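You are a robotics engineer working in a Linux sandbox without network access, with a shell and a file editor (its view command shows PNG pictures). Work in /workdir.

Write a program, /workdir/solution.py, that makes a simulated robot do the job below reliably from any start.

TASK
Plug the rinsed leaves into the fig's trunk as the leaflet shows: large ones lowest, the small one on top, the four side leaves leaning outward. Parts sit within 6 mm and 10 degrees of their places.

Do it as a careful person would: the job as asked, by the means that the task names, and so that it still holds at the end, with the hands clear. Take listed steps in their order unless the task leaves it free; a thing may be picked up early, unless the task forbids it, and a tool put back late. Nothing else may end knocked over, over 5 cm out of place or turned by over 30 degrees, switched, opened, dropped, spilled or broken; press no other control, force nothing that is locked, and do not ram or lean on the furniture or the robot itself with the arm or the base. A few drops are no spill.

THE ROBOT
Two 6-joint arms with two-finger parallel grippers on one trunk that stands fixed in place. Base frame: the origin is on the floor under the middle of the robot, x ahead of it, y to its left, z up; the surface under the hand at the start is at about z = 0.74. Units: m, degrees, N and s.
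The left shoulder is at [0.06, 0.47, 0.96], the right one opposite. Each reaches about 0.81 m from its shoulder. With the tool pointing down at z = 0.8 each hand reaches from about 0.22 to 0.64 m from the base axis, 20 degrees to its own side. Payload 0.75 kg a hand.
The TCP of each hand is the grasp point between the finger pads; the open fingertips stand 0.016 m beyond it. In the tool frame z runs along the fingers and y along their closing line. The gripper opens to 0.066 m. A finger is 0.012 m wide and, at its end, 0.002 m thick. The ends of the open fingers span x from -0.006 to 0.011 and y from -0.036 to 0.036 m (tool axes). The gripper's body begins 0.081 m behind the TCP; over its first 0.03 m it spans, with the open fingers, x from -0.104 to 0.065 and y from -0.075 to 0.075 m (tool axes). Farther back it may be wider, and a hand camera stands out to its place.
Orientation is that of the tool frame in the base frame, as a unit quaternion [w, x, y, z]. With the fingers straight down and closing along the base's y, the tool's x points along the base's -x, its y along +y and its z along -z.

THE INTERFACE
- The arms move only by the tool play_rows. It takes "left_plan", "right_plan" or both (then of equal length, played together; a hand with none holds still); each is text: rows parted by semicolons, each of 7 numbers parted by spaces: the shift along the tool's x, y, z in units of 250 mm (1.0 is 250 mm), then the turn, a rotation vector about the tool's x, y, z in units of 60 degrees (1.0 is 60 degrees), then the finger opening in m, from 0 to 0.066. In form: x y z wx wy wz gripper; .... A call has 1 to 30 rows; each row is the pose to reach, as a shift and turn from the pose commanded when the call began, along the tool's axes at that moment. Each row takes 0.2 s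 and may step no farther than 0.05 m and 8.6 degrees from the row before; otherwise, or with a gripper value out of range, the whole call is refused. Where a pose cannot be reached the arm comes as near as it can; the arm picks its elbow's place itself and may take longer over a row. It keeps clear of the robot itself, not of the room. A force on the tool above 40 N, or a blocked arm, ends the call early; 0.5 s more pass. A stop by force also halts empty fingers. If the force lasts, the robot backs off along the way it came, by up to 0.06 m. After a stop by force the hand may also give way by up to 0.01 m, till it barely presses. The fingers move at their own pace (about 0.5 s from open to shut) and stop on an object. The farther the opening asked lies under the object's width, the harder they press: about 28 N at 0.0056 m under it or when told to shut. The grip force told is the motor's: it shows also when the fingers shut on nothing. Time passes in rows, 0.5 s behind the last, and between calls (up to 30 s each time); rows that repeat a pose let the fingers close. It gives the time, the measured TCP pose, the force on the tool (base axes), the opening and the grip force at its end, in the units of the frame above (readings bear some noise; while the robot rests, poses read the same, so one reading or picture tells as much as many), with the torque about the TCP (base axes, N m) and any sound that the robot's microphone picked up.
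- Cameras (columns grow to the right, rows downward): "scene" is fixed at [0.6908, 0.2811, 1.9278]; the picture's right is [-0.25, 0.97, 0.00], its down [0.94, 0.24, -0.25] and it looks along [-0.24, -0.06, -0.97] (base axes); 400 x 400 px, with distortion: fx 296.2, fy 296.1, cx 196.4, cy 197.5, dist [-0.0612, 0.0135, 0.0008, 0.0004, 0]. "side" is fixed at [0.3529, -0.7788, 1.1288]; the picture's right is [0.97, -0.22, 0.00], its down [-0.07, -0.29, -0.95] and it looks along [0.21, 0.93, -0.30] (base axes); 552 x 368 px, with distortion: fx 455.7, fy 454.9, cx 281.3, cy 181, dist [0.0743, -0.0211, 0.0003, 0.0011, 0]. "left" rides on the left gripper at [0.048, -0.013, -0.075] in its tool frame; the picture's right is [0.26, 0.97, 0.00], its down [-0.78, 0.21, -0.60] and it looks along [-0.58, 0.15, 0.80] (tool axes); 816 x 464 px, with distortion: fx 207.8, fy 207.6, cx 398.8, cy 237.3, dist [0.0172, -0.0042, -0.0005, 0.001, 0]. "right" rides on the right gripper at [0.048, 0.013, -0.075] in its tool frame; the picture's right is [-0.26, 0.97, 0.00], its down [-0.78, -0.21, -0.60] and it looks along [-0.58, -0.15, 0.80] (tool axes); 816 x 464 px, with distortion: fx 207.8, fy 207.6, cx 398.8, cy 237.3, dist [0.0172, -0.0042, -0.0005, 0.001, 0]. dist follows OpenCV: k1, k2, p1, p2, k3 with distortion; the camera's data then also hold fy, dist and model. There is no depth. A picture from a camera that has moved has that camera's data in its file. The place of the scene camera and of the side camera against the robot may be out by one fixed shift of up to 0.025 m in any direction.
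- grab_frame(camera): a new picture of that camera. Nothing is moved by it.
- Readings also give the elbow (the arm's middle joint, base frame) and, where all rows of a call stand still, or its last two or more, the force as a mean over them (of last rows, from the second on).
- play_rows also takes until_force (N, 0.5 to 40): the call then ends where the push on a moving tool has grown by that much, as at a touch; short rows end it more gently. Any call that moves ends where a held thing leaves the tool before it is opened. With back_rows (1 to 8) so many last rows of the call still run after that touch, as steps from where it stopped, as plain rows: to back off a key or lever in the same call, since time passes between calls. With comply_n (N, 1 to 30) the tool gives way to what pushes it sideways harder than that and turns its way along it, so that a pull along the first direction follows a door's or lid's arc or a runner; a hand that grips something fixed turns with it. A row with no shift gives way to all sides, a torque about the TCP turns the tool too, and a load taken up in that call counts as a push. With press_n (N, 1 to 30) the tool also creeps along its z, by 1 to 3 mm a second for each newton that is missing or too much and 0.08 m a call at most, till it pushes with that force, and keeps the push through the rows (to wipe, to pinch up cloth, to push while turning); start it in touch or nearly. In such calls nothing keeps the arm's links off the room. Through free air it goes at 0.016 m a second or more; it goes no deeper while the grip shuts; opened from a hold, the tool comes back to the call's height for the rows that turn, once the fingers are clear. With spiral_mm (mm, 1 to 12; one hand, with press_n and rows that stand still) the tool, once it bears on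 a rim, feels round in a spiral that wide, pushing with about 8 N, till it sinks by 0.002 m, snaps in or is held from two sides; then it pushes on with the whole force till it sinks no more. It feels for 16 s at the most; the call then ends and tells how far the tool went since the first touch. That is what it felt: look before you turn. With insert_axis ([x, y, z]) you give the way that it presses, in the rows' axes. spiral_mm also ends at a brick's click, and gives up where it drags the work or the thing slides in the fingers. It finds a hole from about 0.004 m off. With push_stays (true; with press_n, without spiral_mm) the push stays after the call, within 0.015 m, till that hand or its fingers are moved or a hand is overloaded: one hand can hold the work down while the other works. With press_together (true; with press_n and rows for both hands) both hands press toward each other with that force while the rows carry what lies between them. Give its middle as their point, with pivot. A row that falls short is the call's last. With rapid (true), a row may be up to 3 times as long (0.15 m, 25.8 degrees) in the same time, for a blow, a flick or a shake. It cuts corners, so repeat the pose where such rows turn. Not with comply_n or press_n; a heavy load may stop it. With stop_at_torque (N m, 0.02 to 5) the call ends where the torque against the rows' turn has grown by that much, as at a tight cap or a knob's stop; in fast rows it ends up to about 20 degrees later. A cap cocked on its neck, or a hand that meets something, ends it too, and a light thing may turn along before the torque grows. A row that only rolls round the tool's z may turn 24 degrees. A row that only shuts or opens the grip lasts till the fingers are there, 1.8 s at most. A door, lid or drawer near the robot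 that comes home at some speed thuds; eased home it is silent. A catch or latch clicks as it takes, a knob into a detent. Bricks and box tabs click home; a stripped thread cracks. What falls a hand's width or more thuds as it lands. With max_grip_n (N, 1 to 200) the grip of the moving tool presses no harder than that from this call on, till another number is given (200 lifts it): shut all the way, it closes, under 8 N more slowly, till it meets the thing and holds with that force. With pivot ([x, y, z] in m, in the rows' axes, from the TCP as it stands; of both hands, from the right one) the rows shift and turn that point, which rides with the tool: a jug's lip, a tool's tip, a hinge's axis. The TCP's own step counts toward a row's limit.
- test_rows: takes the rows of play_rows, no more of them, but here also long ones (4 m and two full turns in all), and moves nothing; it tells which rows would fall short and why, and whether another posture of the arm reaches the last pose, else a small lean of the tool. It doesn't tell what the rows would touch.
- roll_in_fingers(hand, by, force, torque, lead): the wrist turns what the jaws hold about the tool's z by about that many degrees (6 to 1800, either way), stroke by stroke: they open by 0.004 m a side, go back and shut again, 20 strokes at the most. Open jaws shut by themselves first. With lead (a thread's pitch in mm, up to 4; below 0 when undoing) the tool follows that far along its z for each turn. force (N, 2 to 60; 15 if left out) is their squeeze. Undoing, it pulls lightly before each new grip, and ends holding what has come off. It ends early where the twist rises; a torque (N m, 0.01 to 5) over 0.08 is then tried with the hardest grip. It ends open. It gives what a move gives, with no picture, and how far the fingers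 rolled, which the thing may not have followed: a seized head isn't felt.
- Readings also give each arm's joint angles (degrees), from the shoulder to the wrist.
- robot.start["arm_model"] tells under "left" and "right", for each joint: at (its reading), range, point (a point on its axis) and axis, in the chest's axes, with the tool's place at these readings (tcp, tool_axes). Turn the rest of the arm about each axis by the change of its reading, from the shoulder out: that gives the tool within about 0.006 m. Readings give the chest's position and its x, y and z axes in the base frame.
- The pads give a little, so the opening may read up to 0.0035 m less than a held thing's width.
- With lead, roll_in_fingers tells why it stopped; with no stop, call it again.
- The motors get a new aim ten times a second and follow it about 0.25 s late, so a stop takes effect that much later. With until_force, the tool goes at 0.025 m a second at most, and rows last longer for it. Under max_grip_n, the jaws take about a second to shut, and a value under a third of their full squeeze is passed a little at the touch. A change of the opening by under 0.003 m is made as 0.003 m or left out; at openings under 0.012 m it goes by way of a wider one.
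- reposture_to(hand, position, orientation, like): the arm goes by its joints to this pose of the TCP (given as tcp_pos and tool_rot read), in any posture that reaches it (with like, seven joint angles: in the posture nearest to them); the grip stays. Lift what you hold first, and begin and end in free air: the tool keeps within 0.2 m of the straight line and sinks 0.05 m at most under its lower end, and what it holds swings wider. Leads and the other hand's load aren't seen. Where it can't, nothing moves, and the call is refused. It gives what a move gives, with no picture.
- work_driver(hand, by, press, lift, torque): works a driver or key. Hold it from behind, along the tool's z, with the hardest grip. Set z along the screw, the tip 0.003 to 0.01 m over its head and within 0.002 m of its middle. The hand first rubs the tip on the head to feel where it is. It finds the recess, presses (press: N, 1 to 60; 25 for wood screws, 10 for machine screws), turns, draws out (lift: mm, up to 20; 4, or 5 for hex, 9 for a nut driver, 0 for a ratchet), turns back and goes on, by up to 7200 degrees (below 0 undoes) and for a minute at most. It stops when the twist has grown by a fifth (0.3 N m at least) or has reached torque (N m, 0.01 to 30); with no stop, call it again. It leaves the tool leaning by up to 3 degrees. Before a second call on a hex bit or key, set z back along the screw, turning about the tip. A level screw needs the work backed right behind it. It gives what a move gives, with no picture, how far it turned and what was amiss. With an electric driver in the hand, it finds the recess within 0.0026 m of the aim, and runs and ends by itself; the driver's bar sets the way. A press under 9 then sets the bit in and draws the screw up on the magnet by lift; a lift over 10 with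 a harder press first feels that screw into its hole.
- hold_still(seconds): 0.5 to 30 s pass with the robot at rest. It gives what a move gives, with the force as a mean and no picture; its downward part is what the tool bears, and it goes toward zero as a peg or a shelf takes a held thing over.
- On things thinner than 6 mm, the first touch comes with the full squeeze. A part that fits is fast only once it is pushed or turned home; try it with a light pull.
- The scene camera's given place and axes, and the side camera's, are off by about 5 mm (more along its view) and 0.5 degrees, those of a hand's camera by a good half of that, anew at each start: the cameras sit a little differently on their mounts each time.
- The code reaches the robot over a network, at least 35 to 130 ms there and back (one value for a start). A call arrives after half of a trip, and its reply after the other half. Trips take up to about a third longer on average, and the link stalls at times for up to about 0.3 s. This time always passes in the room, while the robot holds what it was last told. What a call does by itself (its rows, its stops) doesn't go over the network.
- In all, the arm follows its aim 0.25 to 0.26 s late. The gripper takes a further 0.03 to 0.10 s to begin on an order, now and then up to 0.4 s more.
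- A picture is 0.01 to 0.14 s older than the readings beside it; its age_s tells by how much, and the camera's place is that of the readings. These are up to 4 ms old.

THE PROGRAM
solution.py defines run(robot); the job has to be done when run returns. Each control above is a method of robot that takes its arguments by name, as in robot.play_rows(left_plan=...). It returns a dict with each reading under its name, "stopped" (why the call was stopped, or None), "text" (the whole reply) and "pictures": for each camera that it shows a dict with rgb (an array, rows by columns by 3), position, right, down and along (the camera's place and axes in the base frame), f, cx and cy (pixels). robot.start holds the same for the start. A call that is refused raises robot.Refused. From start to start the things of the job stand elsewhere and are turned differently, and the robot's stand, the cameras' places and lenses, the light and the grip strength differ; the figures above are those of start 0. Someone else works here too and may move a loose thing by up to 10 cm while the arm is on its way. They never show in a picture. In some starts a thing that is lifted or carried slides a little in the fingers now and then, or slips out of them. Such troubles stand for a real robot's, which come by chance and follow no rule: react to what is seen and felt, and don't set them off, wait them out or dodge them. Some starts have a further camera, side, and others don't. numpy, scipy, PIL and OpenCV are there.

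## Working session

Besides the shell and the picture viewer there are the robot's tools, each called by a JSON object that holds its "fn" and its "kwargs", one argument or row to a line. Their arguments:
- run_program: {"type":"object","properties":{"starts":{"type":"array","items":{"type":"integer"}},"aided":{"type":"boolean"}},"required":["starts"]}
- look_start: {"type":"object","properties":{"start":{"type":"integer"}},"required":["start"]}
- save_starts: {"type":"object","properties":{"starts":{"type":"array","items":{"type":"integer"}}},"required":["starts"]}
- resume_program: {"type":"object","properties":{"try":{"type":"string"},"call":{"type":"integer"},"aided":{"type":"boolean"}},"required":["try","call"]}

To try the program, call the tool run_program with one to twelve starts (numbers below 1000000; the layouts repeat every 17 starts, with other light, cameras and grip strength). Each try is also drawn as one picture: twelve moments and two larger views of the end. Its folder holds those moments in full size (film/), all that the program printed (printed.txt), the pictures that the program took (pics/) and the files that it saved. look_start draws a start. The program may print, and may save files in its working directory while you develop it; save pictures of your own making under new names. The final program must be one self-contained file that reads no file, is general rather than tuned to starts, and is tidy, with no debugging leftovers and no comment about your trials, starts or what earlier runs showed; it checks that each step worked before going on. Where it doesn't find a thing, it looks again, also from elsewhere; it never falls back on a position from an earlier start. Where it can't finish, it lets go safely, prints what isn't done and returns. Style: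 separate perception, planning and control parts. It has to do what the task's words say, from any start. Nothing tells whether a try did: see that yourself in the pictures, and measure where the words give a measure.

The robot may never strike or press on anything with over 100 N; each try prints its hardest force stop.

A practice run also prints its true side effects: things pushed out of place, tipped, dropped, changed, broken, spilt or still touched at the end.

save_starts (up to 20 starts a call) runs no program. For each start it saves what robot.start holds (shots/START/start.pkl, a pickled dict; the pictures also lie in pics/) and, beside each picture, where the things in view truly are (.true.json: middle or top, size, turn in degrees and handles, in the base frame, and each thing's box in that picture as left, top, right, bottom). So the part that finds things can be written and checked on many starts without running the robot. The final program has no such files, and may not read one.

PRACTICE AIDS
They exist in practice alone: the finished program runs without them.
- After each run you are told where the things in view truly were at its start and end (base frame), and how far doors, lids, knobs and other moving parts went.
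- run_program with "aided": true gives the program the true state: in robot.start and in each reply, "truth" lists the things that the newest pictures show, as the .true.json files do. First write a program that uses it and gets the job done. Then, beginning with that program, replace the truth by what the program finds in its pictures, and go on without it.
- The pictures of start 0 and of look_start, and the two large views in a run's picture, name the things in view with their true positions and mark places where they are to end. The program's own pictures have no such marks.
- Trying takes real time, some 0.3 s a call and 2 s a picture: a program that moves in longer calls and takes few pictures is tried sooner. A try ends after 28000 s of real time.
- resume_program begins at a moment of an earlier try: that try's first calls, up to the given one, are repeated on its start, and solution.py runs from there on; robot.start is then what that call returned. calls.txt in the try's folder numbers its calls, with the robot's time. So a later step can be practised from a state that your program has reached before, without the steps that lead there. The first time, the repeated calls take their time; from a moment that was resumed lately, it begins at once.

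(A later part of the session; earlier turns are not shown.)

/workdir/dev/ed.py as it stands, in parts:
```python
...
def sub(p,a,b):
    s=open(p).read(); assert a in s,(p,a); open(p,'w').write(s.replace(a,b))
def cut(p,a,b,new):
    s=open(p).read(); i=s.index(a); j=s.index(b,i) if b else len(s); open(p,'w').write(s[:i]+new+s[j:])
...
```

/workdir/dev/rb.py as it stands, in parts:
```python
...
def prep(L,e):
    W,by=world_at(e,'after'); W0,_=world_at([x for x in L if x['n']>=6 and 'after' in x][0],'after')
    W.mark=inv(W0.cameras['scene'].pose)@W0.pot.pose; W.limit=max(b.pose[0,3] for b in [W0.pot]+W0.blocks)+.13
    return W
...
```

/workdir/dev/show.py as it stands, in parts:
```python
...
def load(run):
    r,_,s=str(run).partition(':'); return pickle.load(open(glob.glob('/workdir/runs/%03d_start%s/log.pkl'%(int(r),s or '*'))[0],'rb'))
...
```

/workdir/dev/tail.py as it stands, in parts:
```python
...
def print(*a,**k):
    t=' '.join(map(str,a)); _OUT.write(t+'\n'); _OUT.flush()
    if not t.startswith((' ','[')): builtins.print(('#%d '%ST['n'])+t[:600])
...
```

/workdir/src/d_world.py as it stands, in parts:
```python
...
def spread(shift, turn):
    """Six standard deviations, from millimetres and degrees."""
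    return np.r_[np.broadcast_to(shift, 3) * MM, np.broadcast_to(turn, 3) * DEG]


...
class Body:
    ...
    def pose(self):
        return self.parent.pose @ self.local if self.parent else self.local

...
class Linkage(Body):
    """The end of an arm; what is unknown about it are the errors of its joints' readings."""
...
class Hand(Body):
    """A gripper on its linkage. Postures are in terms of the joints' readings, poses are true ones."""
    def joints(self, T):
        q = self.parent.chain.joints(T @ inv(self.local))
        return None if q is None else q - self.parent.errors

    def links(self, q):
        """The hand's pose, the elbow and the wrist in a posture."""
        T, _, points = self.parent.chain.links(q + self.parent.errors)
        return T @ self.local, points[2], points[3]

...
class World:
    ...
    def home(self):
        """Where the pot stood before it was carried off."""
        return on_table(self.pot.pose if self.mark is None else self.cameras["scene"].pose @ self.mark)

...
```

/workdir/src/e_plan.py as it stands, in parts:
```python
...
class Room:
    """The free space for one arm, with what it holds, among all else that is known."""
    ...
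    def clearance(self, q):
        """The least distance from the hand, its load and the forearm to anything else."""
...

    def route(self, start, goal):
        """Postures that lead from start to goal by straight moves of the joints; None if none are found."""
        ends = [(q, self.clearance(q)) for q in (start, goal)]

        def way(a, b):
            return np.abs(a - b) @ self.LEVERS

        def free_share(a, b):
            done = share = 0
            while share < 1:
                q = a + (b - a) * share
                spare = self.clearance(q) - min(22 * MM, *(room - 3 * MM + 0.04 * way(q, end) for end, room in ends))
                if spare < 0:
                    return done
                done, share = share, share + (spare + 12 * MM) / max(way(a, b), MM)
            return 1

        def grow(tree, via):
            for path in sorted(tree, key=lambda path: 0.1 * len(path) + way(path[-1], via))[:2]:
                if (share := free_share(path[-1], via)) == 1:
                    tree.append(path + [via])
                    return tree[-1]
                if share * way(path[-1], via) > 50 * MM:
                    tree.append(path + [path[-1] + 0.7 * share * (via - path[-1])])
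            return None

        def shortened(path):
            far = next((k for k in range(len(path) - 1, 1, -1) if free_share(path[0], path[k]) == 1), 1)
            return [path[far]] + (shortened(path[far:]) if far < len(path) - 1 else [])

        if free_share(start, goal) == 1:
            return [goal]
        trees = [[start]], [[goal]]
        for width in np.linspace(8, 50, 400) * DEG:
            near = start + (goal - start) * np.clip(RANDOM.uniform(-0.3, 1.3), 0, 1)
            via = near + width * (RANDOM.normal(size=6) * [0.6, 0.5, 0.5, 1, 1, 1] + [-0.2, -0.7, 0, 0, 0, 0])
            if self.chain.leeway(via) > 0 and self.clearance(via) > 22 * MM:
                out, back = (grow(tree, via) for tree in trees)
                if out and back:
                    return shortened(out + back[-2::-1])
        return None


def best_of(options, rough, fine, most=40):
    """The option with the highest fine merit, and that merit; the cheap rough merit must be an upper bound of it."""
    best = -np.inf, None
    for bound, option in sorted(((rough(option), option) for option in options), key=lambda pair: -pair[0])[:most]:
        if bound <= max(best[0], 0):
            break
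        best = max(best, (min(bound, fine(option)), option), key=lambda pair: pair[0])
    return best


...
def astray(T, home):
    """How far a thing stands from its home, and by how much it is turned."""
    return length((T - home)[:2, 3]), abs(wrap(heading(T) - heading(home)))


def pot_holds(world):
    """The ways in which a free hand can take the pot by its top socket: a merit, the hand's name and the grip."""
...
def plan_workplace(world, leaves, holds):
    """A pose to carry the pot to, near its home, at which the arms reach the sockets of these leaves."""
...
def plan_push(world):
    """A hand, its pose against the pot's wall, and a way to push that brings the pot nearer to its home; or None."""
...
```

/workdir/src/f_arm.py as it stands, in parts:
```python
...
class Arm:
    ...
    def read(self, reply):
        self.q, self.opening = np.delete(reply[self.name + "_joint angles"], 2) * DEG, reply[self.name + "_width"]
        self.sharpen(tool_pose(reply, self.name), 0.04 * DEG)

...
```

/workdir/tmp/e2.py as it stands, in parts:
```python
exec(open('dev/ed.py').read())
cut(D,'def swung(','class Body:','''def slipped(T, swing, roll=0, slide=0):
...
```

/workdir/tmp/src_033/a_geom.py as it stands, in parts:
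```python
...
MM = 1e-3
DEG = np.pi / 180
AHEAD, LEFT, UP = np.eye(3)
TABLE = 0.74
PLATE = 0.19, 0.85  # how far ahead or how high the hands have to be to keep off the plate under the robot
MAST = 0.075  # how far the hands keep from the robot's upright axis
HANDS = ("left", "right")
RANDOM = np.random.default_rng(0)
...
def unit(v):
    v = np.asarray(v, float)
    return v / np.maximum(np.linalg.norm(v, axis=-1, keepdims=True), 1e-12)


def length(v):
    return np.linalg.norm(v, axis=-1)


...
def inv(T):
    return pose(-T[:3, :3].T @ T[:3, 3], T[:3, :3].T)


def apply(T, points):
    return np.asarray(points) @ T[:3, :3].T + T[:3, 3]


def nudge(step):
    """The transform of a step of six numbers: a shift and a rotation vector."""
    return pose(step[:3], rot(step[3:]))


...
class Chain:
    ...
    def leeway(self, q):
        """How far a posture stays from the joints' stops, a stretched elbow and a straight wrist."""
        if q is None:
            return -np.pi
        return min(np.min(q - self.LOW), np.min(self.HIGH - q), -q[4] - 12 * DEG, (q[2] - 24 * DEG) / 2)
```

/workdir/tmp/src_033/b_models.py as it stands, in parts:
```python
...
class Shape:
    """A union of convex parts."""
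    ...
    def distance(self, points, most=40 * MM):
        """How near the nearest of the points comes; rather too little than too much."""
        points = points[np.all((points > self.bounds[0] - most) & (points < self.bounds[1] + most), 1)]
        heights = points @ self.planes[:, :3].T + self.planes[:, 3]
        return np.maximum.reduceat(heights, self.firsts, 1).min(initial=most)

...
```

```bash
cd /workdir; cat > dev/rb2.py <<'EOF'
exec(open('/workdir/dev/show.py').read().split("if __name__")[0])
def unpack(d):
    r=Room.__new__(Room); h=Hand(d['name']+' hand'); h.parent=Linkage(d['name']); h.parent.errors=d['errors']; h.local=d['local']
    r.hand,r.chain,r.limit,r.shapes,r.hull,r.cloud=h,h.parent.chain,d['limit'],[Shape(**s) for s in d['shapes']],d['hull'],d['cloud'].astype(float); return r
P=pickle.load(open('/workdir/tmp/routes.pkl','rb'))
if len(sys.argv)>2: P=[P[int(k)] for k in sys.argv[2].split(',')]*int(sys.argv[3])
res=[]
for k,(tag,n,kind,d,q,g) in enumerate(P):
    r=unpack(d); t=time.process_time(); p=r.route(q,g); t=time.process_time()-t
    L=low=np.nan
    if p:
        pp=[q]+p; L=sum(np.abs(a-b)@r.LEVERS for a,b in zip(pp,pp[1:]))/(np.abs(q-g)@r.LEVERS)
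        if len(p)>1: low=min(r.clearance(x) for a,b in zip(pp,pp[1:]) for x in np.linspace(a,b,30))-min(r.clearance(q),r.clearance(g),.022)
    res.append((p is None,t,L,len(p or []),low))
    if p is None or t>float(sys.argv[1]): print(k,tag,n,kind,'clear %.0f %.0f'%(r.clearance(q)*1e3,r.clearance(g)*1e3),p and len(p),'%.1fs'%t,'len %.1f low %.1f'%(L,low*1e3),flush=True)
res=np.array(res); print('fail',res[:,0].sum(),'of',len(res),'time',res[:,1].mean(),'len',np.nanmean(res[:,2]),'n',res[:,3].mean(),'low',np.nanpercentile(res[:,4]*1e3,[0,5,50]))
EOF
OMP_NUM_THREADS=1 OPENBLAS_NUM_THREADS=1 python dev/rb2.py 2
```

```text
1 /034_start74 68 meet clear 13 15 3 5.0s len 2.3 low 0.0
5 /034_start74 222 push clear 21 34 4 2.4s len 1.5 low 0.0
19 /034_start81 67 meet clear 16 29 4 2.8s len 2.0 low 0.0
23 /034_start81 212 push clear 20 11 4 2.3s len 2.0 low 0.0
27 /034_start84 162 meet clear 14 15 4 2.2s len 1.6 low 0.0
29 /034_start84 257 push clear 22 20 5 3.7s len 1.4 low 0.0
35 /034_start86 221 push clear 33 9 3 3.5s len 1.7 low -0.0
41 /035_start87 233 push clear 21 38 3 2.6s len 1.5 low 0.0
53 /035_start89 331 push clear 26 30 4 2.3s len 1.4 low 1.7
77 /035_start93 249 push clear 25 8 3 2.3s len 1.2 low -0.8
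83 /035_start94 244 push clear 17 15 5 3.3s len 1.4 low 0.0
89 /035_start95 246 push clear 19 26 4 2.6s len 1.7 low 0.0
101 /035_start97 213 push clear 27 16 4 3.9s len 1.8 low 0.0
103 /035_start98 62 meet clear 15 19 None 4.8s len nan low nan
107 /035_start98 217 push clear 25 40 4 2.4s len 1.3 low 2.9
119 038_start101 267 push clear 24 14 4 2.7s len 1.6 low 0.0
143 038_start105 253 push clear 30 34 3 2.6s len 1.3 low 2.8
155 038_start107 288 push clear 21 8 5 2.4s len 1.5 low 0.0
165 038_start109 164 meet clear 14 16 4 3.2s len 2.6 low 0.0
179 /038_start99 250 push clear 27 13 4 2.6s len 1.5 low 0.0
183 039_start101 164 meet clear 14 23 None 4.7s len nan low nan
191 039_start111 237 push clear 29 7 3 2.4s len 1.5 low -0.7
197 039_start112 270 push clear 19 22 None 5.2s len nan low nan
207 039_start114 163 meet clear 15 19 None 7.0s len nan low nan
213 039_start115 162 meet clear 16 32 2 2.8s len 1.2 low 0.0
231 039_start118 161 meet clear 17 35 3 4.9s len 1.5 low 0.0
233 039_start118 254 push clear 25 12 5 5.1s len 1.9 low 0.0
245 039_start120 249 push clear 30 35 4 2.6s len 1.4 low 2.4
fail 4.0 of 252 time 0.8541166127817462 len 1.3804137715590106 n 2.7857142857142856 low [-2.13  0.    0.  ]
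```

```bash
cd /workdir; cp -r src tmp/src_039; cat dev/ed.py; cat > tmp/e1.py <<'EOF'
exec(open('dev/ed.py').read())
sub(E,'''        def shortened(path):''','''        def creep(tree):
            path = tree[RANDOM.integers(len(tree))]
            via = self.hand.joints(self.hand.links(path[-1])[0] @ nudge(RANDOM.normal(size=6) * spread(40, 12)))
            if self.chain.leeway(via) > 0 and self.clearance(via) > 15 * MM and free_share(path[-1], via) == 1:
                tree.append(path + [via])

        def shortened(path):''')
sub(E,'''        for width in np.linspace(8, 50, 400) * DEG:
            near''','''        for width in np.linspace(8, 50, 400) * DEG:
            for tree in trees if width > 12 * DEG else ():
                creep(tree)
            near''')
EOF
python tmp/e1.py; export OMP_NUM_THREADS=1 OPENBLAS_NUM_THREADS=1; python dev/rb2.py 0 1,103,183,197,207,231,233 3
```

```text
import os; os.chdir('/workdir')
def sub(p,a,b):
    s=open(p).read(); assert a in s,(p,a); open(p,'w').write(s.replace(a,b))
def cut(p,a,b,new):
    s=open(p).read(); i=s.index(a); j=s.index(b,i) if b else len(s); open(p,'w').write(s[:i]+new+s[j:])
A,B,C,D,E,F,G=['src/'+n for n in sorted(os.listdir('src')) if n.endswith('.py')][:7]
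0 /034_start74 68 meet clear 13 15 4 2.9s len 1.5 low 0.0
1 /035_start98 62 meet clear 15 19 5 1.5s len 2.1 low 0.0
2 039_start101 164 meet clear 14 23 6 6.2s len 1.8 low 0.0
3 039_start112 270 push clear 19 22 None 10.5s len nan low nan
4 039_start114 163 meet clear 15 19 3 0.9s len 1.4 low 0.0
5 039_start118 161 meet clear 17 35 4 2.3s len 1.8 low 0.0
6 039_start118 254 push clear 25 12 3 2.5s len 1.2 low 0.0
7 /034_start74 68 meet clear 13 15 4 2.4s len 1.8 low 0.0
8 /035_start98 62 meet clear 15 19 4 5.0s len 2.3 low 0.0
9 039_start101 164 meet clear 14 23 4 4.3s len 1.7 low 0.0
10 039_start112 270 push clear 19 22 None 10.5s len nan low nan
11 039_start114 163 meet clear 15 19 3 1.4s len 1.1 low 0.0
12 039_start118 161 meet clear 17 35 3 5.1s len 1.5 low 0.0
13 039_start118 254 push clear 25 12 5 2.3s len 1.4 low 0.0
14 /034_start74 68 meet clear 13 15 2 1.7s len 1.4 low 0.0
15 /035_start98 62 meet clear 15 19 4 2.8s len 1.8 low 0.0
16 039_start101 164 meet clear 14 23 3 3.2s len 1.5 low 0.0
17 039_start112 270 push clear 19 22 5 8.7s len 1.9 low -0.4
18 039_start114 163 meet clear 15 19 4 1.1s len 1.5 low 0.0
19 039_start118 161 meet clear 17 35 3 10.0s len 1.9 low 0.0
20 039_start118 254 push clear 25 12 4 3.7s len 1.4 low 0.0
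fail 2.0 of 21 time 4.235348877142856 len 1.630066191594108 n 3.4761904761904763 low [-0.39 -0.04  0.  ]
```

```bash
cd /workdir; cat > tmp/s14.py <<'EOF'
exec(open('/workdir/dev/rb2.py').read().split("if len(sys.argv)")[0])
tag,n,kind,d,q,g=P[197]; r=unpack(d); T=r.hand.links(g)[0]; print(np.round(q/DEG),np.round(g/DEG)); print(T)
def parts(q):
    T, elbow, wrist = r.hand.links(q)
    x, y, z = apply(T, r.hull).T
    plate = np.maximum(x - PLATE[0], z - PLATE[1]).min()
    mast = min(np.hypot(x, y).min(), length(wrist[:2]) - 35 * MM) - MAST
    cloud=apply(inv(T),r.cloud)
    return np.round(np.array([z.min()-TABLE,plate,mast,r.shapes[0].distance(cloud),r.clearance(q),r.chain.leeway(q)/DEG/1e3])*1e3)
for nm,dv in dict(up=UP,back=-T[:3,2],x=-AHEAD,yl=LEFT,yr=-LEFT,upback=unit(UP-AHEAD)).items():
    print(nm)
    for w in (0,20,40,80,120,160,200):
        j=r.hand.joints(pose(dv*w*MM)@T)
        print('   ',w,None if j is None else (parts(j),np.round(j/DEG)))
EOF
python tmp/s14.py
```

```text
[  36.   18.   88. -142.  -42.   91.] [ 71.  52.  61. 133. -73. 109.]
[[ 0.67 -0.34  0.67  0.37]
 [-0.24 -0.94 -0.24  0.  ]
 [ 0.71  0.   -0.71  0.83]
 [ 0.    0.    0.    1.  ]]
up
    0 (array([ 81.,  22., 125.,  26.,  22.,  18.]), array([ 71.,  52.,  61., 133., -73., 109.]))
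    20 (array([101.,  22., 125.,  18.,  18.,  18.]), array([ 71.,  50.,  60., 133., -75., 108.]))
    40 (array([121.,  28., 125.,   4.,   4.,  18.]), array([ 71.,  49.,  59., 134., -77., 106.]))
    80 (array([161.,  61., 125.,  13.,  13.,  16.]), array([ 71.,  46.,  57., 134., -80., 102.]))
    120 (array([201., 101., 125.,   3.,   3.,  14.]), array([ 71.,  44.,  52., 135., -85.,  97.]))
    160 (array([241., 141., 125.,   5.,   5.,  11.]), array([ 71.,  43.,  46., 135., -90.,  92.]))
    200 (array([281., 177., 125.,  39.,  39.,   6.]), array([ 71.,  44.,  36., 135., -96.,  86.]))
back
    0 (array([ 81.,  22., 125.,  26.,  22.,  18.]), array([ 71.,  52.,  61., 133., -73., 109.]))
    20 (array([ 96.,   9., 113.,  32.,   9.,  18.]), array([ 72.,  51.,  60., 134., -76., 109.]))
    40 (array([110.,  13., 102.,  32.,  13.,  18.]), array([ 74.,  50.,  59., 134., -78., 109.]))
    80 (array([138.,  38.,  79.,  40.,  38.,  16.]), array([ 77.,  48.,  57., 135., -83., 108.]))
    120 (array([166.,  66.,  60.,  40.,  40.,  14.]), array([ 80.,  48.,  52., 136., -88., 106.]))
    160 (array([195.,  85.,  43.,  40.,  40.,  11.]), array([ 83.,  48.,  46., 136., -94., 104.]))
    200 (array([223., 113.,  29.,  40.,  29.,   3.]), array([  85.,   50.,   36.,  136., -102.,  101.]))
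x
    0 (array([ 81.,  22., 125.,  26.,  22.,  18.]), array([ 71.,  52.,  61., 133., -73., 109.]))
    20 (array([ 81.,   2., 106.,  40.,   2.,  19.]), array([ 73.,  51.,  63., 133., -74., 112.]))
    40 (array([ 81., -12.,  86.,  40., -12.,  20.]), array([ 75.,  50.,  66., 133., -74., 114.]))
    80 (array([ 81., -19.,  48.,  40., -19.,  21.]), array([ 79.,  48.,  69., 134., -76., 118.]))
    120 (array([ 81., -19.,  11.,  40., -19.,  16.]), array([ 84.,  47.,  71., 136., -78., 121.]))
    160 (array([ 81., -19., -23.,  40., -23.,  12.]), array([ 88.,  46.,  73., 137., -80., 125.]))
    200 (array([ 81., -23., -48.,  40., -48.,   8.]), array([ 92.,  46.,  73., 139., -82., 127.]))
yl
    0 (array([ 81.,  22., 125.,  26.,  22.,  18.]), array([ 71.,  52.,  61., 133., -73., 109.]))
    20 (array([ 81.,  22., 130.,  31.,  22.,  13.]), array([ 72.,  57.,  51., 134., -77., 106.]))
    40 (array([ 81.,  22., 137.,  36.,  22.,   7.]), array([ 72.,  63.,  39., 135., -82., 102.]))
    80 None
    120 None
    160 None
    200 None
yr
    0 (array([ 81.,  22., 125.,  26.,  22.,  18.]), array([ 71.,  52.,  61., 133., -73., 109.]))
    20 (array([ 81.,  22., 122.,  22.,  22.,  22.]), array([ 70.,  48.,  68., 132., -70., 112.]))
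    40 (array([ 81.,  22., 121.,  17.,  17.,  25.]), array([ 70.,  45.,  75., 131., -67., 114.]))
    80 (array([ 81.,  22., 122.,  14.,  14.,  31.]), array([ 68.,  39.,  88., 128., -62., 118.]))
    120 (array([ 81.,  22., 130.,   4.,   4.,  34.]), array([ 66.,  33.,  98., 125., -58., 122.]))
    160 (array([ 81.,  22., 144.,   1.,   1.,  36.]), array([ 64.,  28., 108., 121., -54., 126.]))
    200 (array([ 81.,  22., 163.,  13.,  13.,  39.]), array([ 61.,  24., 116., 117., -51., 129.]))
upback
    0 (array([ 81.,  22., 125.,  26.,  22.,  18.]), array([ 71.,  52.,  61., 133., -73., 109.]))
    20 (array([ 96.,   8., 111.,  31.,   8.,  19.]), array([ 72.,  50.,  62., 133., -75., 110.]))
    40 (array([110.,  13.,  98.,  31.,  13.,  20.]), array([ 74.,  48.,  64., 134., -76., 110.]))
    80 (array([138.,  38.,  70.,  40.,  38.,  21.]), array([ 77.,  44.,  65., 135., -80., 110.]))
    120 (array([166.,  66.,  43.,  40.,  40.,  20.]), array([ 80.,  41.,  66., 136., -84., 110.]))
    160 (array([195.,  85.,  17.,  40.,  17.,  17.]), array([ 83.,  38.,  65., 136., -88., 110.]))
    200 (array([223., 113.,  -8.,  40.,  -8.,  12.]), array([ 86.,  36.,  63., 137., -93., 110.]))
```

```bash
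cd /workdir; cat > tmp/e2.py <<'EOF'
exec(open('dev/ed.py').read())
cut(E,'    def route(self, start, goal):','def best_of(','''    def route(self, start, goal):
        """Postures that lead from start to goal by straight moves of the joints, with room to spare; or None."""
        return next(filter(None, (self.search(start, goal, margin * MM) for margin in (22, 16, 11))), None)

    def search(self, start, goal, margin):
        """Grows a tree of moves from either end till they meet; near an end with less room, that much will do."""
        ends = [(q, self.clearance(q)) for q in (start, goal)]

        def way(a, b):
            return np.abs(a - b) @ self.LEVERS

        def free_share(a, b):
            done = share = 0
            while share < 1:
                q = a + (b - a) * share
                spare = self.clearance(q) - min(margin, *(room - 3 * MM + 0.04 * way(q, end) for end, room in ends))
                if spare < 0:
                    return done
                done, share = share, share + (spare + 0.55 * margin) / max(way(a, b), MM)
            return 1

        def grow(tree, via):
            for path in sorted(tree, key=lambda path: 0.1 * len(path) + way(path[-1], via))[:2]:
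                if (share := free_share(path[-1], via)) == 1:
                    tree.append(path + [via])
                    return tree[-1]
                if share * way(path[-1], via) > 50 * MM:
                    tree.append(path + [path[-1] + 0.7 * share * (via - path[-1])])
            return None

        def creep(tree):
            path = tree[RANDOM.integers(len(tree))]
            via = self.hand.joints(self.hand.links(path[-1])[0] @ nudge(RANDOM.normal(size=6) * spread(40, 12)))
            if self.chain.leeway(via) > 0 and self.clearance(via) > 15 * MM and free_share(path[-1], via) == 1:
                tree.append(path + [via])

        def shortened(path):
            far = next((k for k in range(len(path) - 1, 1, -1) if free_share(path[0], path[k]) == 1), 1)
            return [path[far]] + (shortened(path[far:]) if far < len(path) - 1 else [])

        if free_share(start, goal) == 1:
            return [goal]
        trees = [[start]], [[goal]]
        for width in np.linspace(8, 50, 400) * DEG:
            for tree in trees if width > 12 * DEG else ():
                creep(tree)
            near = start + (goal - start) * np.clip(RANDOM.uniform(-0.3, 1.3), 0, 1)
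            via = near + width * (RANDOM.normal(size=6) * [0.6, 0.5, 0.5, 1, 1, 1] + [-0.2, -0.7, 0, 0, 0, 0])
            if self.chain.leeway(via) > 0 and self.clearance(via) > 22 * MM:
                out, back = (grow(tree, via) for tree in trees)
                if out and back:
                    return shortened(out + back[-2::-1])
        return None


''')
EOF
python tmp/e2.py; export OMP_NUM_THREADS=1 OPENBLAS_NUM_THREADS=1; (python dev/rb2.py 0 197 6 > tmp/o1.txt &  python dev/rb2.py 3 > tmp/o2.txt; wait); cat tmp/o1.txt tmp/o2.txt
```

```text
0 039_start112 270 push clear 19 22 4 26.5s len 1.2 low -4.6
1 039_start112 270 push clear 19 22 3 27.2s len 1.1 low -7.6
2 039_start112 270 push clear 19 22 3 28.4s len 1.3 low -7.9
3 039_start112 270 push clear 19 22 4 29.1s len 1.3 low -6.7
4 039_start112 270 push clear 19 22 6 15.3s len 1.5 low -3.1
5 039_start112 270 push clear 19 22 5 16.5s len 1.4 low -2.7
fail 0.0 of 6 time 23.852856653 len 1.3052647054617146 n 4.166666666666667 low [-7.94 -7.85 -5.65]
1 /034_start74 68 meet clear 13 15 4 6.4s len 2.7 low 0.0
5 /034_start74 222 push clear 21 34 6 3.7s len 1.8 low 0.0
15 /034_start78 164 meet clear 14 35 4 3.5s len 1.8 low 0.0
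19 /034_start81 67 meet clear 16 29 3 5.1s len 2.3 low 0.0
29 /034_start84 257 push clear 22 20 5 3.1s len 1.5 low 0.0
35 /034_start86 221 push clear 33 9 3 9.6s len 1.9 low 0.0
47 /035_start88 243 push clear 34 30 5 4.0s len 1.5 low 2.8
71 /035_start92 254 push clear 35 38 3 3.8s len 1.3 low 1.9
83 /035_start94 244 push clear 17 15 5 12.1s len 1.8 low 0.0
87 /035_start95 155 meet clear 15 35 3 4.2s len 1.8 low 0.0
101 /035_start97 213 push clear 27 16 3 4.7s len 1.5 low 0.0
103 /035_start98 62 meet clear 15 19 4 5.2s len 2.2 low 0.0
107 /035_start98 217 push clear 25 40 3 5.3s len 1.2 low 1.6
119 038_start101 267 push clear 24 14 5 5.1s len 1.6 low 0.0
155 038_start107 288 push clear 21 8 4 4.5s len 1.6 low 0.0
165 038_start109 164 meet clear 14 16 4 5.3s len 2.3 low 0.0
173 038_start110 260 push clear 20 12 4 3.8s len 1.9 low 0.0
179 /038_start99 250 push clear 27 13 6 4.4s len 1.9 low 0.0
189 039_start111 155 meet clear 13 15 4 8.6s len 2.0 low 0.0
191 039_start111 237 push clear 29 7 4 4.1s len 1.4 low -0.7
195 039_start112 172 meet clear 15 40 3 4.2s len 1.5 low 0.0
197 039_start112 270 push clear 19 22 4 17.6s len 1.3 low -0.9
205 039_start114 63 meet clear 15 30 5 3.6s len 1.8 low 0.0
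209 039_start114 240 push clear 22 40 3 3.3s len 1.6 low 0.0
215 039_start115 227 push clear 32 31 3 3.2s len 1.2 low 1.7
225 039_start117 166 meet clear 15 17 5 3.1s len 2.6 low 0.0
227 039_start117 229 push clear 27 18 3 8.8s len 1.8 low 0.0
231 039_start118 161 meet clear 17 35 3 9.7s len 2.0 low 0.0
245 039_start120 249 push clear 30 35 3 3.8s len 1.3 low 4.2
fail 0.0 of 252 time 1.2193139968174587 len 1.3823718261608366 n 2.8531746031746033 low [-1.99  0.    0.  ]
```

```bash
cd /workdir; cat > tmp/s15.py <<'EOF'
exec(open('/workdir/dev/rb.py').read().split("def build")[0])
for d in sorted(glob.glob('/workdir/runs/039_start*')):
    L=pickle.load(open(d+'/log.pkl','rb'))['log']
    for e in L:
        if 'after' in e and [b[0] for b in e['after']['b']].count('pot')==5 and e['name']=='scene':
            W=prep(L,e); holds=pot_holds(W); m,goal=plan_workplace(W,[],holds); o=plan_push(W)
            print(d[-3:],np.round(np.array(astray(W.pot.pose,W.home()))/[MM,DEG]),'holds',len(holds),'carry %.2f'%m,None if m<=0 else np.round(np.array(astray(goal,W.home()))/[MM,DEG]),'push',o and (o[0],ap(o[1]),round(o[1][2,0],1),np.round(o[2]*1e3)),flush=True); break
EOF
python tmp/s15.py; for s in 113 115 120; do echo "== $s"; grep -n -B14 -A3 "Trying" runs/039_start$s/trace.txt | cut -c1-170; done
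```

```text
101 [165.   1.] holds 0 carry -inf None push ('right', (-7, 30), np.float64(-0.9), array([147., -19.,  -0.]))
111 [188.  10.] holds 0 carry -inf None push ('right', (-4, 44), np.float64(-0.7), array([169., -11.,  -0.]))
112 [152.   1.] holds 1 carry 0.38 [32.  1.] push ('right', (-20, 45), np.float64(0.7), array([129., -46.,   0.]))
113 [61. 52.] holds 1 carry 0.50 [0. 0.] push ('left', (-64, 30), np.float64(-0.9), array([ 23., -48.,  -0.]))
114 [149.  24.] holds 1 carry 0.50 [0. 0.] push ('right', (11, 30), np.float64(-0.9), array([127.,  25.,  -0.]))
115 [159.  52.] holds 1 carry 0.44 [9. 3.] push ('right', (-1, 25), np.float64(-0.9), array([143.,  -2.,  -0.]))
116 [131.  49.] holds 2 carry 0.31 [58.  0.] push ('right', (-23, 45), np.float64(0.7), array([109., -45.,  -0.]))
117 [149.  41.] holds 2 carry 0.35 [44.  0.] push ('right', (2, 25), np.float64(-0.9), array([130.,   4.,  -0.]))
118 [169.  11.] holds 0 carry -inf None push ('right', (-8, 30), np.float64(-0.9), array([151., -20.,  -0.]))
119 [70. 47.] holds 1 carry 0.50 [0. 0.] push ('left', (-17, 25), np.float64(-0.9), array([ 47., -15.,   0.]))
120 [110.  33.] holds 1 carry 0.50 [0. 0.] push ('right', (1, 30), np.float64(-0.9), array([99.,  2., -0.]))
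121 [124.  27.] holds 1 carry 0.50 [0. 0.] push ('left', (-11, 25), np.float64(-0.9), array([106., -21.,  -0.]))
== 113
746-   #222 r sees small leaf : True n58 s0.97 WIDE(0.85) m1 [ 0.2 -0.1  1.3  0.9 -0.8 -0. ]
747-    in seat [-0.4 -1.  27.   0.5  0.  -0.2] tip [-0.4 -0.9  9. ] pot tilt 0.1
748-    settle [1.4 0.1 4.5 0.7] x8 [ 1.6  0.5 13.5  1.2]
749-   #223 l sees pot: True n282 s0.86 m0 [ 0.  -0.2 -0.1  0.  -0.   0.2]
750-   #223 l sees small leaf : True n134 s0.81 m0 [ 0.1  0.1  0.1 -0.2 -0.  -0. ]
751-   #224 r sees pot: True n288 s0.96 m3 [-3.2 -1.6 -0.9 -0.4  0.8  0.1]
752-   #224 r sees small leaf : True n57 s0.97 WIDE(0.89) m0 [ 0.3  0.1  1.1  0.4 -0.6  0.1]
753-    in seat [-0.3 -0.6 35.8  1.3 -0.1  0.2] tip [-0.2 -0.2 17.8] pot tilt 0.1
754-    settle [ 1.3  0.2 13.4  1.5] x8 [ 0.2  1.3 -5.8  2.5]
755-   #225 l sees pot: True n298 s0.86 m0 [-0.   0.2  0.4 -0.1 -0.   0.1]
756-   #225 l sees small leaf : True n105 s0.80 m0 [-0.   0.1 -0.1 -0.1 -0.   0. ]
757-   #226 r sees pot: True n285 s0.94 m2 [-2.3 -0.7 -1.2 -0.2  0.5  0. ]
758-   #226 r sees small leaf : True n55 s0.95 WIDE(0.92) m0 [ 0.5  0.5  0.5  0.3 -0.4  0.1]
759-    in seat [ 1.5  0.1 16.2  2.3 -0.6  0.8] tip [ 1.7  0.8 -1.8] pot tilt 0.1
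760:Trying again: the left arm is being held back.
761-[c487 t708 r1267 cpu130] recover 
762- [c487 t708 r1267 cpu130] withdraw right
763- [c487 t708 r1267 cpu130] rest right
== 115
207-    glide r [-0.5 -0.3 -0.6  0.4] F [-2. -3.  4.]
208-   #61 r sees short block: True n352 s0.87 m1 [ 0.6 -0.2  0.6 -0.  -0.2 -0.4]
209-    glide r [-0.7 -0.3 -2.4  0.6] F [-3. -2.  4.]
210-    settle [-0.7 -0.3 -2.4  0.6] x1 [ 0.6 -0.7 -0.2  0.6]
211-   #62 r sees short block: True n336 s0.85 m0 [ 0.2 -0.4  0.3 -0.1 -0.1 -0. ]
212-    glide r [0.7 0.2 0.1 0.3] F [-3. -2.  3.]
213-   #63 r sees short block: True n294 s0.87 m1 [ 0.2 -0.6  0.7 -0.4  0.   0.2]
214-    grip r 0 -> 0.0068
215-    glide r [-0.7 -0.3 -1.8  0.3] F [ 3.  2. -6.]
216-   #64 r sees large leaf : True n94 s0.93 m1 [-1.1  0.6  0.4  0.5  1.  -0.4]
217-   #64 r sees short block: True n211 s0.77 m3 [-0.2  0.5 -1.8  0.  -0.2  0.3]
218-[c144 t233 r494 cpu57] hand_over large leaf of the short block
219- [c144 t233 r495 cpu58] travel right
220- [c144 t233 r495 cpu58] rest left
221:Trying again: there is no free way back for the left arm.
222-[c144 t233 r507 cpu62] recover 
223- [c144 t233 r507 cpu62] withdraw left
224-    glide l [-0.3 -0.5 -1.4  0.3] F [ 2. -7. -5.]
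== 120
43-   #13 l sees long block: True n537 s0.84 m0 [-0.4  0.5 -0.5  0.1  0.1  0. ]
44-    glide l [ 1.6 -1.   0.2  0.4] F [-3.  5.  2.]
45-   #14 l sees long block: True n511 s0.76 m1 [-0.5  0.3  0.4  0.   0.2  0.2]
46-    settle [ 2.2 -1.2  0.6  0.7] x2 [ 0.4 -0.1  0.1  0.2]
47-   #15 l sees long block: True n510 s0.78 m0 [-0.1 -0.2 -0.2 -0.1  0.1 -0.1]
48-    grip l 0 -> 0.0072
49-    glide l [-1.6  2.1 -8.   0.9] F [ 6. -8. -7.]
50-   #16 l sees large leaf : True n107 s0.63 m1 [ 0.5  0.3 -0.4 -1.7  0.1 -0.6]
51-   #16 l sees long block: False n412 s0.19 m6 [ 1.1  0.2  3.5  0.3 -0.4 -0. ]
52-    glide l [ 0.4 -0.8  3.2  0.4] F [-2.  3.  3.]
53- [c51 t108 r222 cpu43] let_go left
54-    grip l 0.02 -> 0.0202
55-    glide l [ 0.1  1.  -1.1  0.1] F [ 5. -6. -5.]
56-    glide l [-1.5  0.8 -1.   0.1] F [ 3. -7. -5.]
57:Trying again: the large leaf of the long block did not come out of its hole.
58-[c54 t115 r240 cpu43] recover 
59- [c54 t115 r240 cpu43] withdraw left
60- [c54 t115 r240 cpu43] rest left
```

```bash
cd /workdir; sed -n 715,800p runs/039_start113/trace.txt | cut -c1-170; cat > tmp/s16.py <<'EOF'
exec(open('/workdir/dev/show.py').read().split("if __name__")[0])
D=load('39:113'); M=D['moves']; L={e['n']:e for e in D['log']}
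q=L[222]['q']['left']; k=[i for i,m in enumerate(M) if m[0]=='left' and np.abs(m[1]-q).max()<.002][0]
for m in M[k-4:k+20]: print(m[0][0],np.round(m[1]/DEG,1),'want',np.round((m[2][-1]-m[1])/DEG,1),'got',np.round((m[3]-m[1])/DEG,1),'aim-q',np.round((m[4]-m[3])/DEG,1),m[5])
EOF
python tmp/s16.py
```

```text
 [c437 t623 r1156 cpu121] travel left
   #211 l sees long block: True n249 s0.84 m1 [ 1.   1.8 -1.7  0.3  0.6 -0.4]
    glide l [0.9 0.6 0.5 0.4] F [-0.  1.  2.]
   #212 l sees long block: True n226 s0.79 m0 [-0.   0.5  0.4  0.  -0.1  0. ]
    glide l [-0.1 -0.5  0.5  0.2] F [ 0. -0.  2.]
   #213 l sees long block: True n223 s0.79 m0 [ 0.   0.2  0.2 -0.  -0.   0. ]
    glide l [-0.2 -0.7 -0.6  0.1] F [ 2. -0.  2.]
   #214 l sees long block: True n228 s0.79 m0 [-0.3  0.   0.   0.   0.1 -0. ]
    settle [ 0.3 -1.3 -0.5  0.1] x1 [-0.7 -0.7 -0.4  0.3]
   #215 l sees long block: True n221 s0.81 m1 [ 0.1 -0.1 -0.3 -0.   0.  -0. ]
    grip l 0 -> 0.007
    glide l [-0.2  0.4 -1.7  0.4] F [ 7. -3. -4.]
   #216 l sees small leaf : True n130 s0.86 m1 [-0.3 -0.8 -0.2 -1.  -0.2 -2.3]
   #216 l sees long block: True n79 s1.00 m0 [ 0.3 -0.1  0.1 -0.  -0.   0.1]
[c452 t654 r1189 cpu124] line_up small leaf of the long block
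 [c452 t654 r1189 cpu124] travel left
   #217 l sees pot: True n220 s0.85 m2 [-0.1  0.1  0.9  1.1 -0.5 -0.4]
 [c455 t668 r1209 cpu125] check_hold small leaf of the long block
   #218 l sees small leaf : True n128 s0.82 m0 [-0.1 -0.  -0.1 -0.2  0.  -0. ]
    glide l [0.7 1.1 1.5 0.3] F [-8.  9. -2.]
   #219 l sees pot: True n270 s0.85 m1 [-0.4  1.3 -0.8  0.1  0.   0.2]
 [c458 t672 r1217 cpu126] check_hold small leaf of the long block
   #220 l sees small leaf : True n130 s0.85 m0 [-0.1 -0.  -0.1 -0.1  0.1 -0.1]
    glide l [ 0.1 -0.1  1.   0.2] F [-7.  9. -1.]
 [c460 t674 r1221 cpu126] view right
 [c460 t674 r1222 cpu127] view right
 [c460 t674 r1222 cpu127] view right
[c461 t678 r1226 cpu127] enter small leaf of the long block
   #221 l sees pot: True n298 s0.86 m0 [-0.   0.5 -0.  -0.  -0.   0.1]
   #221 l sees small leaf : True n133 s0.76 m0 [ 0.  -0.1 -0.1 -0.  -0.1  0.1]
   #222 r sees pot: True n289 s0.93 m1 [-1.9 -0.8 -1.4  0.2  0.4  0.2]
   #222 r sees small leaf : True n58 s0.97 WIDE(0.85) m1 [ 0.2 -0.1  1.3  0.9 -0.8 -0. ]
    in seat [-0.4 -1.  27.   0.5  0.  -0.2] tip [-0.4 -0.9  9. ] pot tilt 0.1
    settle [1.4 0.1 4.5 0.7] x8 [ 1.6  0.5 13.5  1.2]
   #223 l sees pot: True n282 s0.86 m0 [ 0.  -0.2 -0.1  0.  -0.   0.2]
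   #223 l sees small leaf : True n134 s0.81 m0 [ 0.1  0.1  0.1 -0.2 -0.  -0. ]
   #224 r sees pot: True n288 s0.96 m3 [-3.2 -1.6 -0.9 -0.4  0.8  0.1]
   #224 r sees small leaf : True n57 s0.97 WIDE(0.89) m0 [ 0.3  0.1  1.1  0.4 -0.6  0.1]
    in seat [-0.3 -0.6 35.8  1.3 -0.1  0.2] tip [-0.2 -0.2 17.8] pot tilt 0.1
    settle [ 1.3  0.2 13.4  1.5] x8 [ 0.2  1.3 -5.8  2.5]
   #225 l sees pot: True n298 s0.86 m0 [-0.   0.2  0.4 -0.1 -0.   0.1]
   #225 l sees small leaf : True n105 s0.80 m0 [-0.   0.1 -0.1 -0.1 -0.   0. ]
   #226 r sees pot: True n285 s0.94 m2 [-2.3 -0.7 -1.2 -0.2  0.5  0. ]
   #226 r sees small leaf : True n55 s0.95 WIDE(0.92) m0 [ 0.5  0.5  0.5  0.3 -0.4  0.1]
    in seat [ 1.5  0.1 16.2  2.3 -0.6  0.8] tip [ 1.7  0.8 -1.8] pot tilt 0.1
Trying again: the left arm is being held back.
[c487 t708 r1267 cpu130] recover 
 [c487 t708 r1267 cpu130] withdraw right
 [c487 t708 r1267 cpu130] rest right
 [c489 t713 r1271 cpu130] withdraw left
 [c489 t713 r1271 cpu130] rest left
 [c492 t724 r1280 cpu131] withdraw right
 [c492 t724 r1280 cpu131] rest right
 [c493 t724 r1281 cpu131] withdraw left
 [c493 t724 r1281 cpu131] rest left
[c494 t725 r1281 cpu131] survey 
   #227 s sees pot: True n320 s0.83 m1 [-0.1  0.1  0.1  0.1 -0.  -0.2]
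   #227 s sees long block: True n91 s0.93 m1 [ 0.1  0.1 -0.   0.1 -0.   0. ]
   #227 s sees short block: True n59 s1.00 m0 [-0.1 -0.1  0.1 -0.   0.  -0. ]
[c495 t725 r1283 cpu131] plant small leaf of the long block
[c495 t725 r1283 cpu131] line_up small leaf of the long block
 [c495 t725 r1283 cpu131] travel left
   #228 l sees pot: True n223 s0.82 m0 [-0.2 -3.1  0.5 -0.7  0.1 -0.2]
 [c498 t735 r1294 cpu132] check_hold small leaf of the long block
   #229 l sees small leaf : True n130 s0.83 WIDE(0.78) m1 [-0.2 -0.1  0.1  0.   0.2  0. ]
    glide l [-0.5  2.   1.   0.5] F [-8.  9. -1.]
   #230 l sees pot: True n270 s0.90 m0 [-0.1  1.2  0.2  0.3  0.   0.1]
 [c501 t739 r1299 cpu132] check_hold small leaf of the long block
   #231 l sees small leaf : True n128 s0.81 m0 [-0.  -0.  -0.  -0.   0.1 -0.1]
    glide l [-0.7 -0.  -0.2  0.2] F [-1. -0.  1.]
 [c503 t741 r1303 cpu132] view right
 [c503 t741 r1304 cpu133] view right
 [c503 t741 r1304 cpu133] view right
[c504 t746 r1308 cpu133] enter small leaf of the long block
   #232 l sees pot: True n296 s0.86 m0 [-0.   0.7  0.   0.2  0.   0.2]
   #232 l sees small leaf : True n126 s0.83 m0 [ 0.   0.  -0.1 -0.  -0.  -0. ]
   #233 r sees pot: True n281 s0.88 m0 [-0.6 -1.9 -0.6 -0.4  0.4 -0.2]
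   #233 r sees small leaf : True n47 s0.85 WIDE(0.77) m0 [ 0.4  0.2  1.4  0.1 -0.3  0.2]
    in seat [ 0.2  0.5 25.   0.  -0.1 -0.2] tip [0.2 0.5 7. ] pot tilt 0.1
    settle [-0.4 -0.1  2.5  0.6] x4 [ 0.1 -0.5  2.1  0.4]
   #234 l sees pot: True n299 s0.85 m0 [ 0.2  0.1 -0.1  0.1 -0.1  0. ]
   #234 l sees small leaf : True n124 s0.86 m0 [ 0.   0.1  0.1 -0.  -0.  -0. ]
   #235 r sees pot: True n281 s0.92 m2 [-1.7 -0.3 -1.3 -0.1  0.4 -0.1]
   #235 r sees small leaf : True n44 s0.92 WIDE(0.74) m0 [ 0.1  0.3  1.4 -0.1 -0.3  0.1]
    in seat [-0.4  0.3 24.8 -0.   0.3  0.2] tip [-0.5  0.3  6.8] pot tilt 0.1
    settle [-0.1 -0.5  2.3  0.3] x1 [ 0.1 -0.7 -1.7  0.9]
l [  23.5   43.9   81.8 -135.4  -77.9   54.9] want [  34.2    3.   -48.3  275.7   -3.8 -166. ] got [  34.5    2.2  -47.   275.6   -3.3 -165.8] aim-q [-0.1  0.2 -2.1  0.1 -0.2 -0.5] True
l [  58.    46.    35.   140.3  -81.2 -110.8] want [-4.   7.2 -7.8  2.4  1.5 -3.9] got [-4.1  7.1 -7.8  2.3  1.4 -3.8] aim-q [-0.1 -0.4 -0.9  0.1  0.2 -0.4] True
l [  53.9   53.1   27.3  142.7  -79.7 -114.6] want [-1.4  3.7 -2.8  0.5  1.4 -0.5] got [-1.4  3.5 -2.5  0.4  1.6 -0.5] aim-q [-0.1 -0.3 -1.3  0.  -0.1 -0.3] True
r [ 21.8  52.8  66.7 -86.8 -69.   59.7] want [  0.3 -18.2  22.3   1.4  13.3  30.1] got [  0.2 -18.2  22.3   1.4  13.2  30.5] aim-q [ 0.2 -1.9 -0.3  0.4  0.2 -0.1] True
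l [  52.5   56.7   24.7  143.2  -78.1 -115.1] want [ 0.   0.3  0.   0.3  0.  -0.3] got [ 0.   1.3 -1.5  0.3 -0.8 -0.8] aim-q [-0.  -1.4  0.9 -0.   0.7  0.2] True
l [  52.5   58.    23.2  143.5  -78.9 -115.9] want [ 0.  -0.2  0.   0.   0.   0. ] got [-0.  -0.  -0.9  0.2 -0.4 -0.3] aim-q [-0.  -2.3  0.2 -0.4  0.3  0.3] True
l [  52.5   58.    22.3  143.7  -79.3 -116.2] want [0.  0.  0.4 0.  0.  0.4] got [-0.  -0.   0.3 -0.  -0.2  0.2] aim-q [-0.  -1.4 -0.2 -0.2  0.1  0.4] True
l [  52.5   57.9   22.6  143.7  -79.5 -116. ] want [0. 0. 0. 0. 0. 1.] got [-0.  -0.  -0.1  0.1 -0.1  1.3] aim-q [-0.  -1.4 -0.5 -0.3  0.  -0.1] True
l [  52.5   57.9   22.5  143.8  -79.6 -114.7] want [ 0.   0.4 -0.5  0.   0.  -1.5] got [ 0.   1.1 -2.4  0.1 -0.5 -2.1] aim-q [-0.  -1.4  0.9 -0.3  0.4  0.4] True
l [  52.5   59.    20.1  143.9  -80.1 -116.8] want [ 0.  -0.2  0.9  0.   0.   0. ] got [-0.  -0.5  1.1  0.1  0.  -0.1] aim-q [-0.  -2.  -0.4 -0.3 -0.1  0.2] True
l [  52.5   58.5   21.2  144.   -80.1 -116.9] want [ 0.   0.2  0.  -0.3  0.   0.9] got [ 0.   3.1 -5.9 -0.1 -2.6 -0.8] aim-q [-0.1 -3.6  5.3 -0.5  2.5  1.9] True
l [  52.5   61.6   15.3  143.9  -82.7 -117.7] want [ 0.  -0.2  0.5  0.   0.   0. ] got [-0.  -0.2 -2.   0.  -1.2 -0.9] aim-q [ 0.  -2.4  2.4 -0.3  1.1  1.1] True
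l [  52.4   61.5   13.3  144.   -83.9 -118.6] want [0.  0.  2.3 0.  1.  1.6] got [-0.  -0.5  4.6 -0.1  2.   2.4] aim-q [-0.  -1.1 -2.3 -0.2 -0.9 -0.4] True
l [  52.4   61.    17.9  143.9  -81.9 -116.2] want [ 0.   0.  -1.2  0.  -0.4 -1.3] got [-0.  -0.1 -1.5 -0.  -0.7 -1.2] aim-q [-0.  -1.5 -0.6 -0.2 -0.  -0.2] True
l [  52.4   60.9   16.4  143.9  -82.6 -117.4] want [ 0.   0.4 -0.3  0.   0.   0.7] got [ 0.   0.3 -0.9 -0.1 -0.4  0.7] aim-q [-0.  -0.8 -0.2 -0.1  0.2  0.3] True
l [  52.4   61.2   15.5  143.8  -83.  -116.7] want [ 0.  -0.8  2.5  0.   1.2  0.7] got [-0.   0.   0.3 -0.  -0.  -0. ] aim-q [-0.  -3.1  2.1 -0.2  1.2  1. ] True
l [  52.4   61.2   15.8  143.8  -83.  -116.7] want [ 0.  -1.1  2.6  0.   1.4  0.9] got [-0.  -1.8  4.3  0.2  2.   1.4] aim-q [-0.  -1.7 -1.6 -0.4 -0.4 -0.2] True
l [  52.4   59.4   20.1  144.   -81.  -115.3] want [ 0.   0.3 -0.7 -0.2  0.  -0.7] got [-0.   0.2  0.6 -0.1  0.5 -0.5] aim-q [-0.  -0.8 -2.  -0.5 -0.7 -0.2] True
l [  52.4   59.6   20.7  143.9  -80.5 -115.8] want [ 0.  -0.4 -0.5  0.   0.  -0.9] got [ 0.  -0.1 -1.8 -0.  -0.8 -1.3] aim-q [-0.  -2.5  0.5 -0.2  0.7  0.3] True
l [  52.4   59.5   18.9  143.9  -81.3 -117.1] want [0.  0.4 0.  0.  0.  1.5] got [ 0.  -0.7  3.2 -0.1  1.2  2.5] aim-q [-0.   0.2 -3.5 -0.2 -1.3 -0.7] True
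l [  52.4   58.7   22.1  143.9  -80.2 -114.6] want [ 0.   0.2 -1.1  0.   0.  -1.6] got [ 0.   0.2 -1.6  0.1 -0.5 -2. ] aim-q [-0.  -0.7 -0.2 -0.3  0.3  0.3] True
l [  52.4   58.9   20.5  143.9  -80.6 -116.6] want [ 0.   0.5 -0.5  0.   0.   0. ] got [ 0.   0.7 -1.1  0.1 -0.4 -0.2] aim-q [-0.  -0.9  0.  -0.3  0.3  0.3] True
l [  52.4   59.6   19.4  144.   -81.  -116.8] want [ 0.   0.1  0.  -0.1  0.   0.8] got [-0.   1.1 -0.1 -0.3  0.   1.1] aim-q [-0.  -1.7 -0.1 -0.3 -0.1 -0.1] True
r [ 22.1  34.   89.2 -85.3 -55.6  90.2] want [ -7.8 -53.9  50.1  -7.6 -17.8 -29. ] got [ -7.7 -54.2  49.8  -7.5 -17.9 -28.9] aim-q [-0.2 -1.   0.1  0.1 -0.3 -0.2] True
```

```bash
cd /workdir; cat > tmp/s17.py <<'EOF'
exec(open('/workdir/dev/show.py').read().split("if __name__")[0])
for d in sorted(glob.glob('/workdir/runs/03[4589]_start*')):
    D=pickle.load(open(d+'/log.pkl','rb')); out={}
    for e in D['log']:
        if e['name'] in HANDS and e['fits']:
            q2=e['q'][e['name']][2]/DEG
            if q2<36: k=(e['name'][0],e['fits'][0][0][:11]); out[k]=min(out.get(k,(99,0)),(round(q2),e['n']))
    print(d[-12:],out)
EOF
python tmp/s17.py
```

```text
/034_start74 {}
/034_start75 {}
/034_start78 {}
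/034_start81 {}
/034_start84 {('l', 'pot'): (31, 247), ('l', 'small leaf '): (32, 246)}
/034_start86 {}
/035_start87 {}
/035_start88 {('l', 'pot'): (35, 235)}
/035_start89 {}
/035_start90 {}
/035_start91 {}
/035_start92 {}
/035_start93 {}
/035_start94 {('l', 'pot'): (34, 238)}
/035_start95 {}
/035_start96 {('l', 'pot'): (22, 224), ('l', 'small leaf '): (26, 223)}
/035_start97 {}
/035_start98 {('l', 'pot'): (33, 138)}
038_start100 {('l', 'pot'): (33, 215)}
038_start101 {}
038_start102 {}
038_start103 {}
038_start104 {}
038_start105 {('l', 'pot'): (35, 193)}
038_start106 {}
038_start107 {}
038_start108 {}
038_start109 {}
038_start110 {}
/038_start99 {}
039_start101 {}
039_start111 {}
039_start112 {}
039_start113 {('l', 'pot'): (13, 223), ('l', 'small leaf '): (27, 220)}
039_start114 {}
039_start115 {}
039_start116 {('l', 'pot'): (28, 208), ('l', 'small leaf '): (31, 207)}
039_start117 {('l', 'pot'): (33, 217), ('l', 'small leaf '): (33, 218)}
039_start118 {}
039_start119 {}
039_start120 {}
039_start121 {}
```

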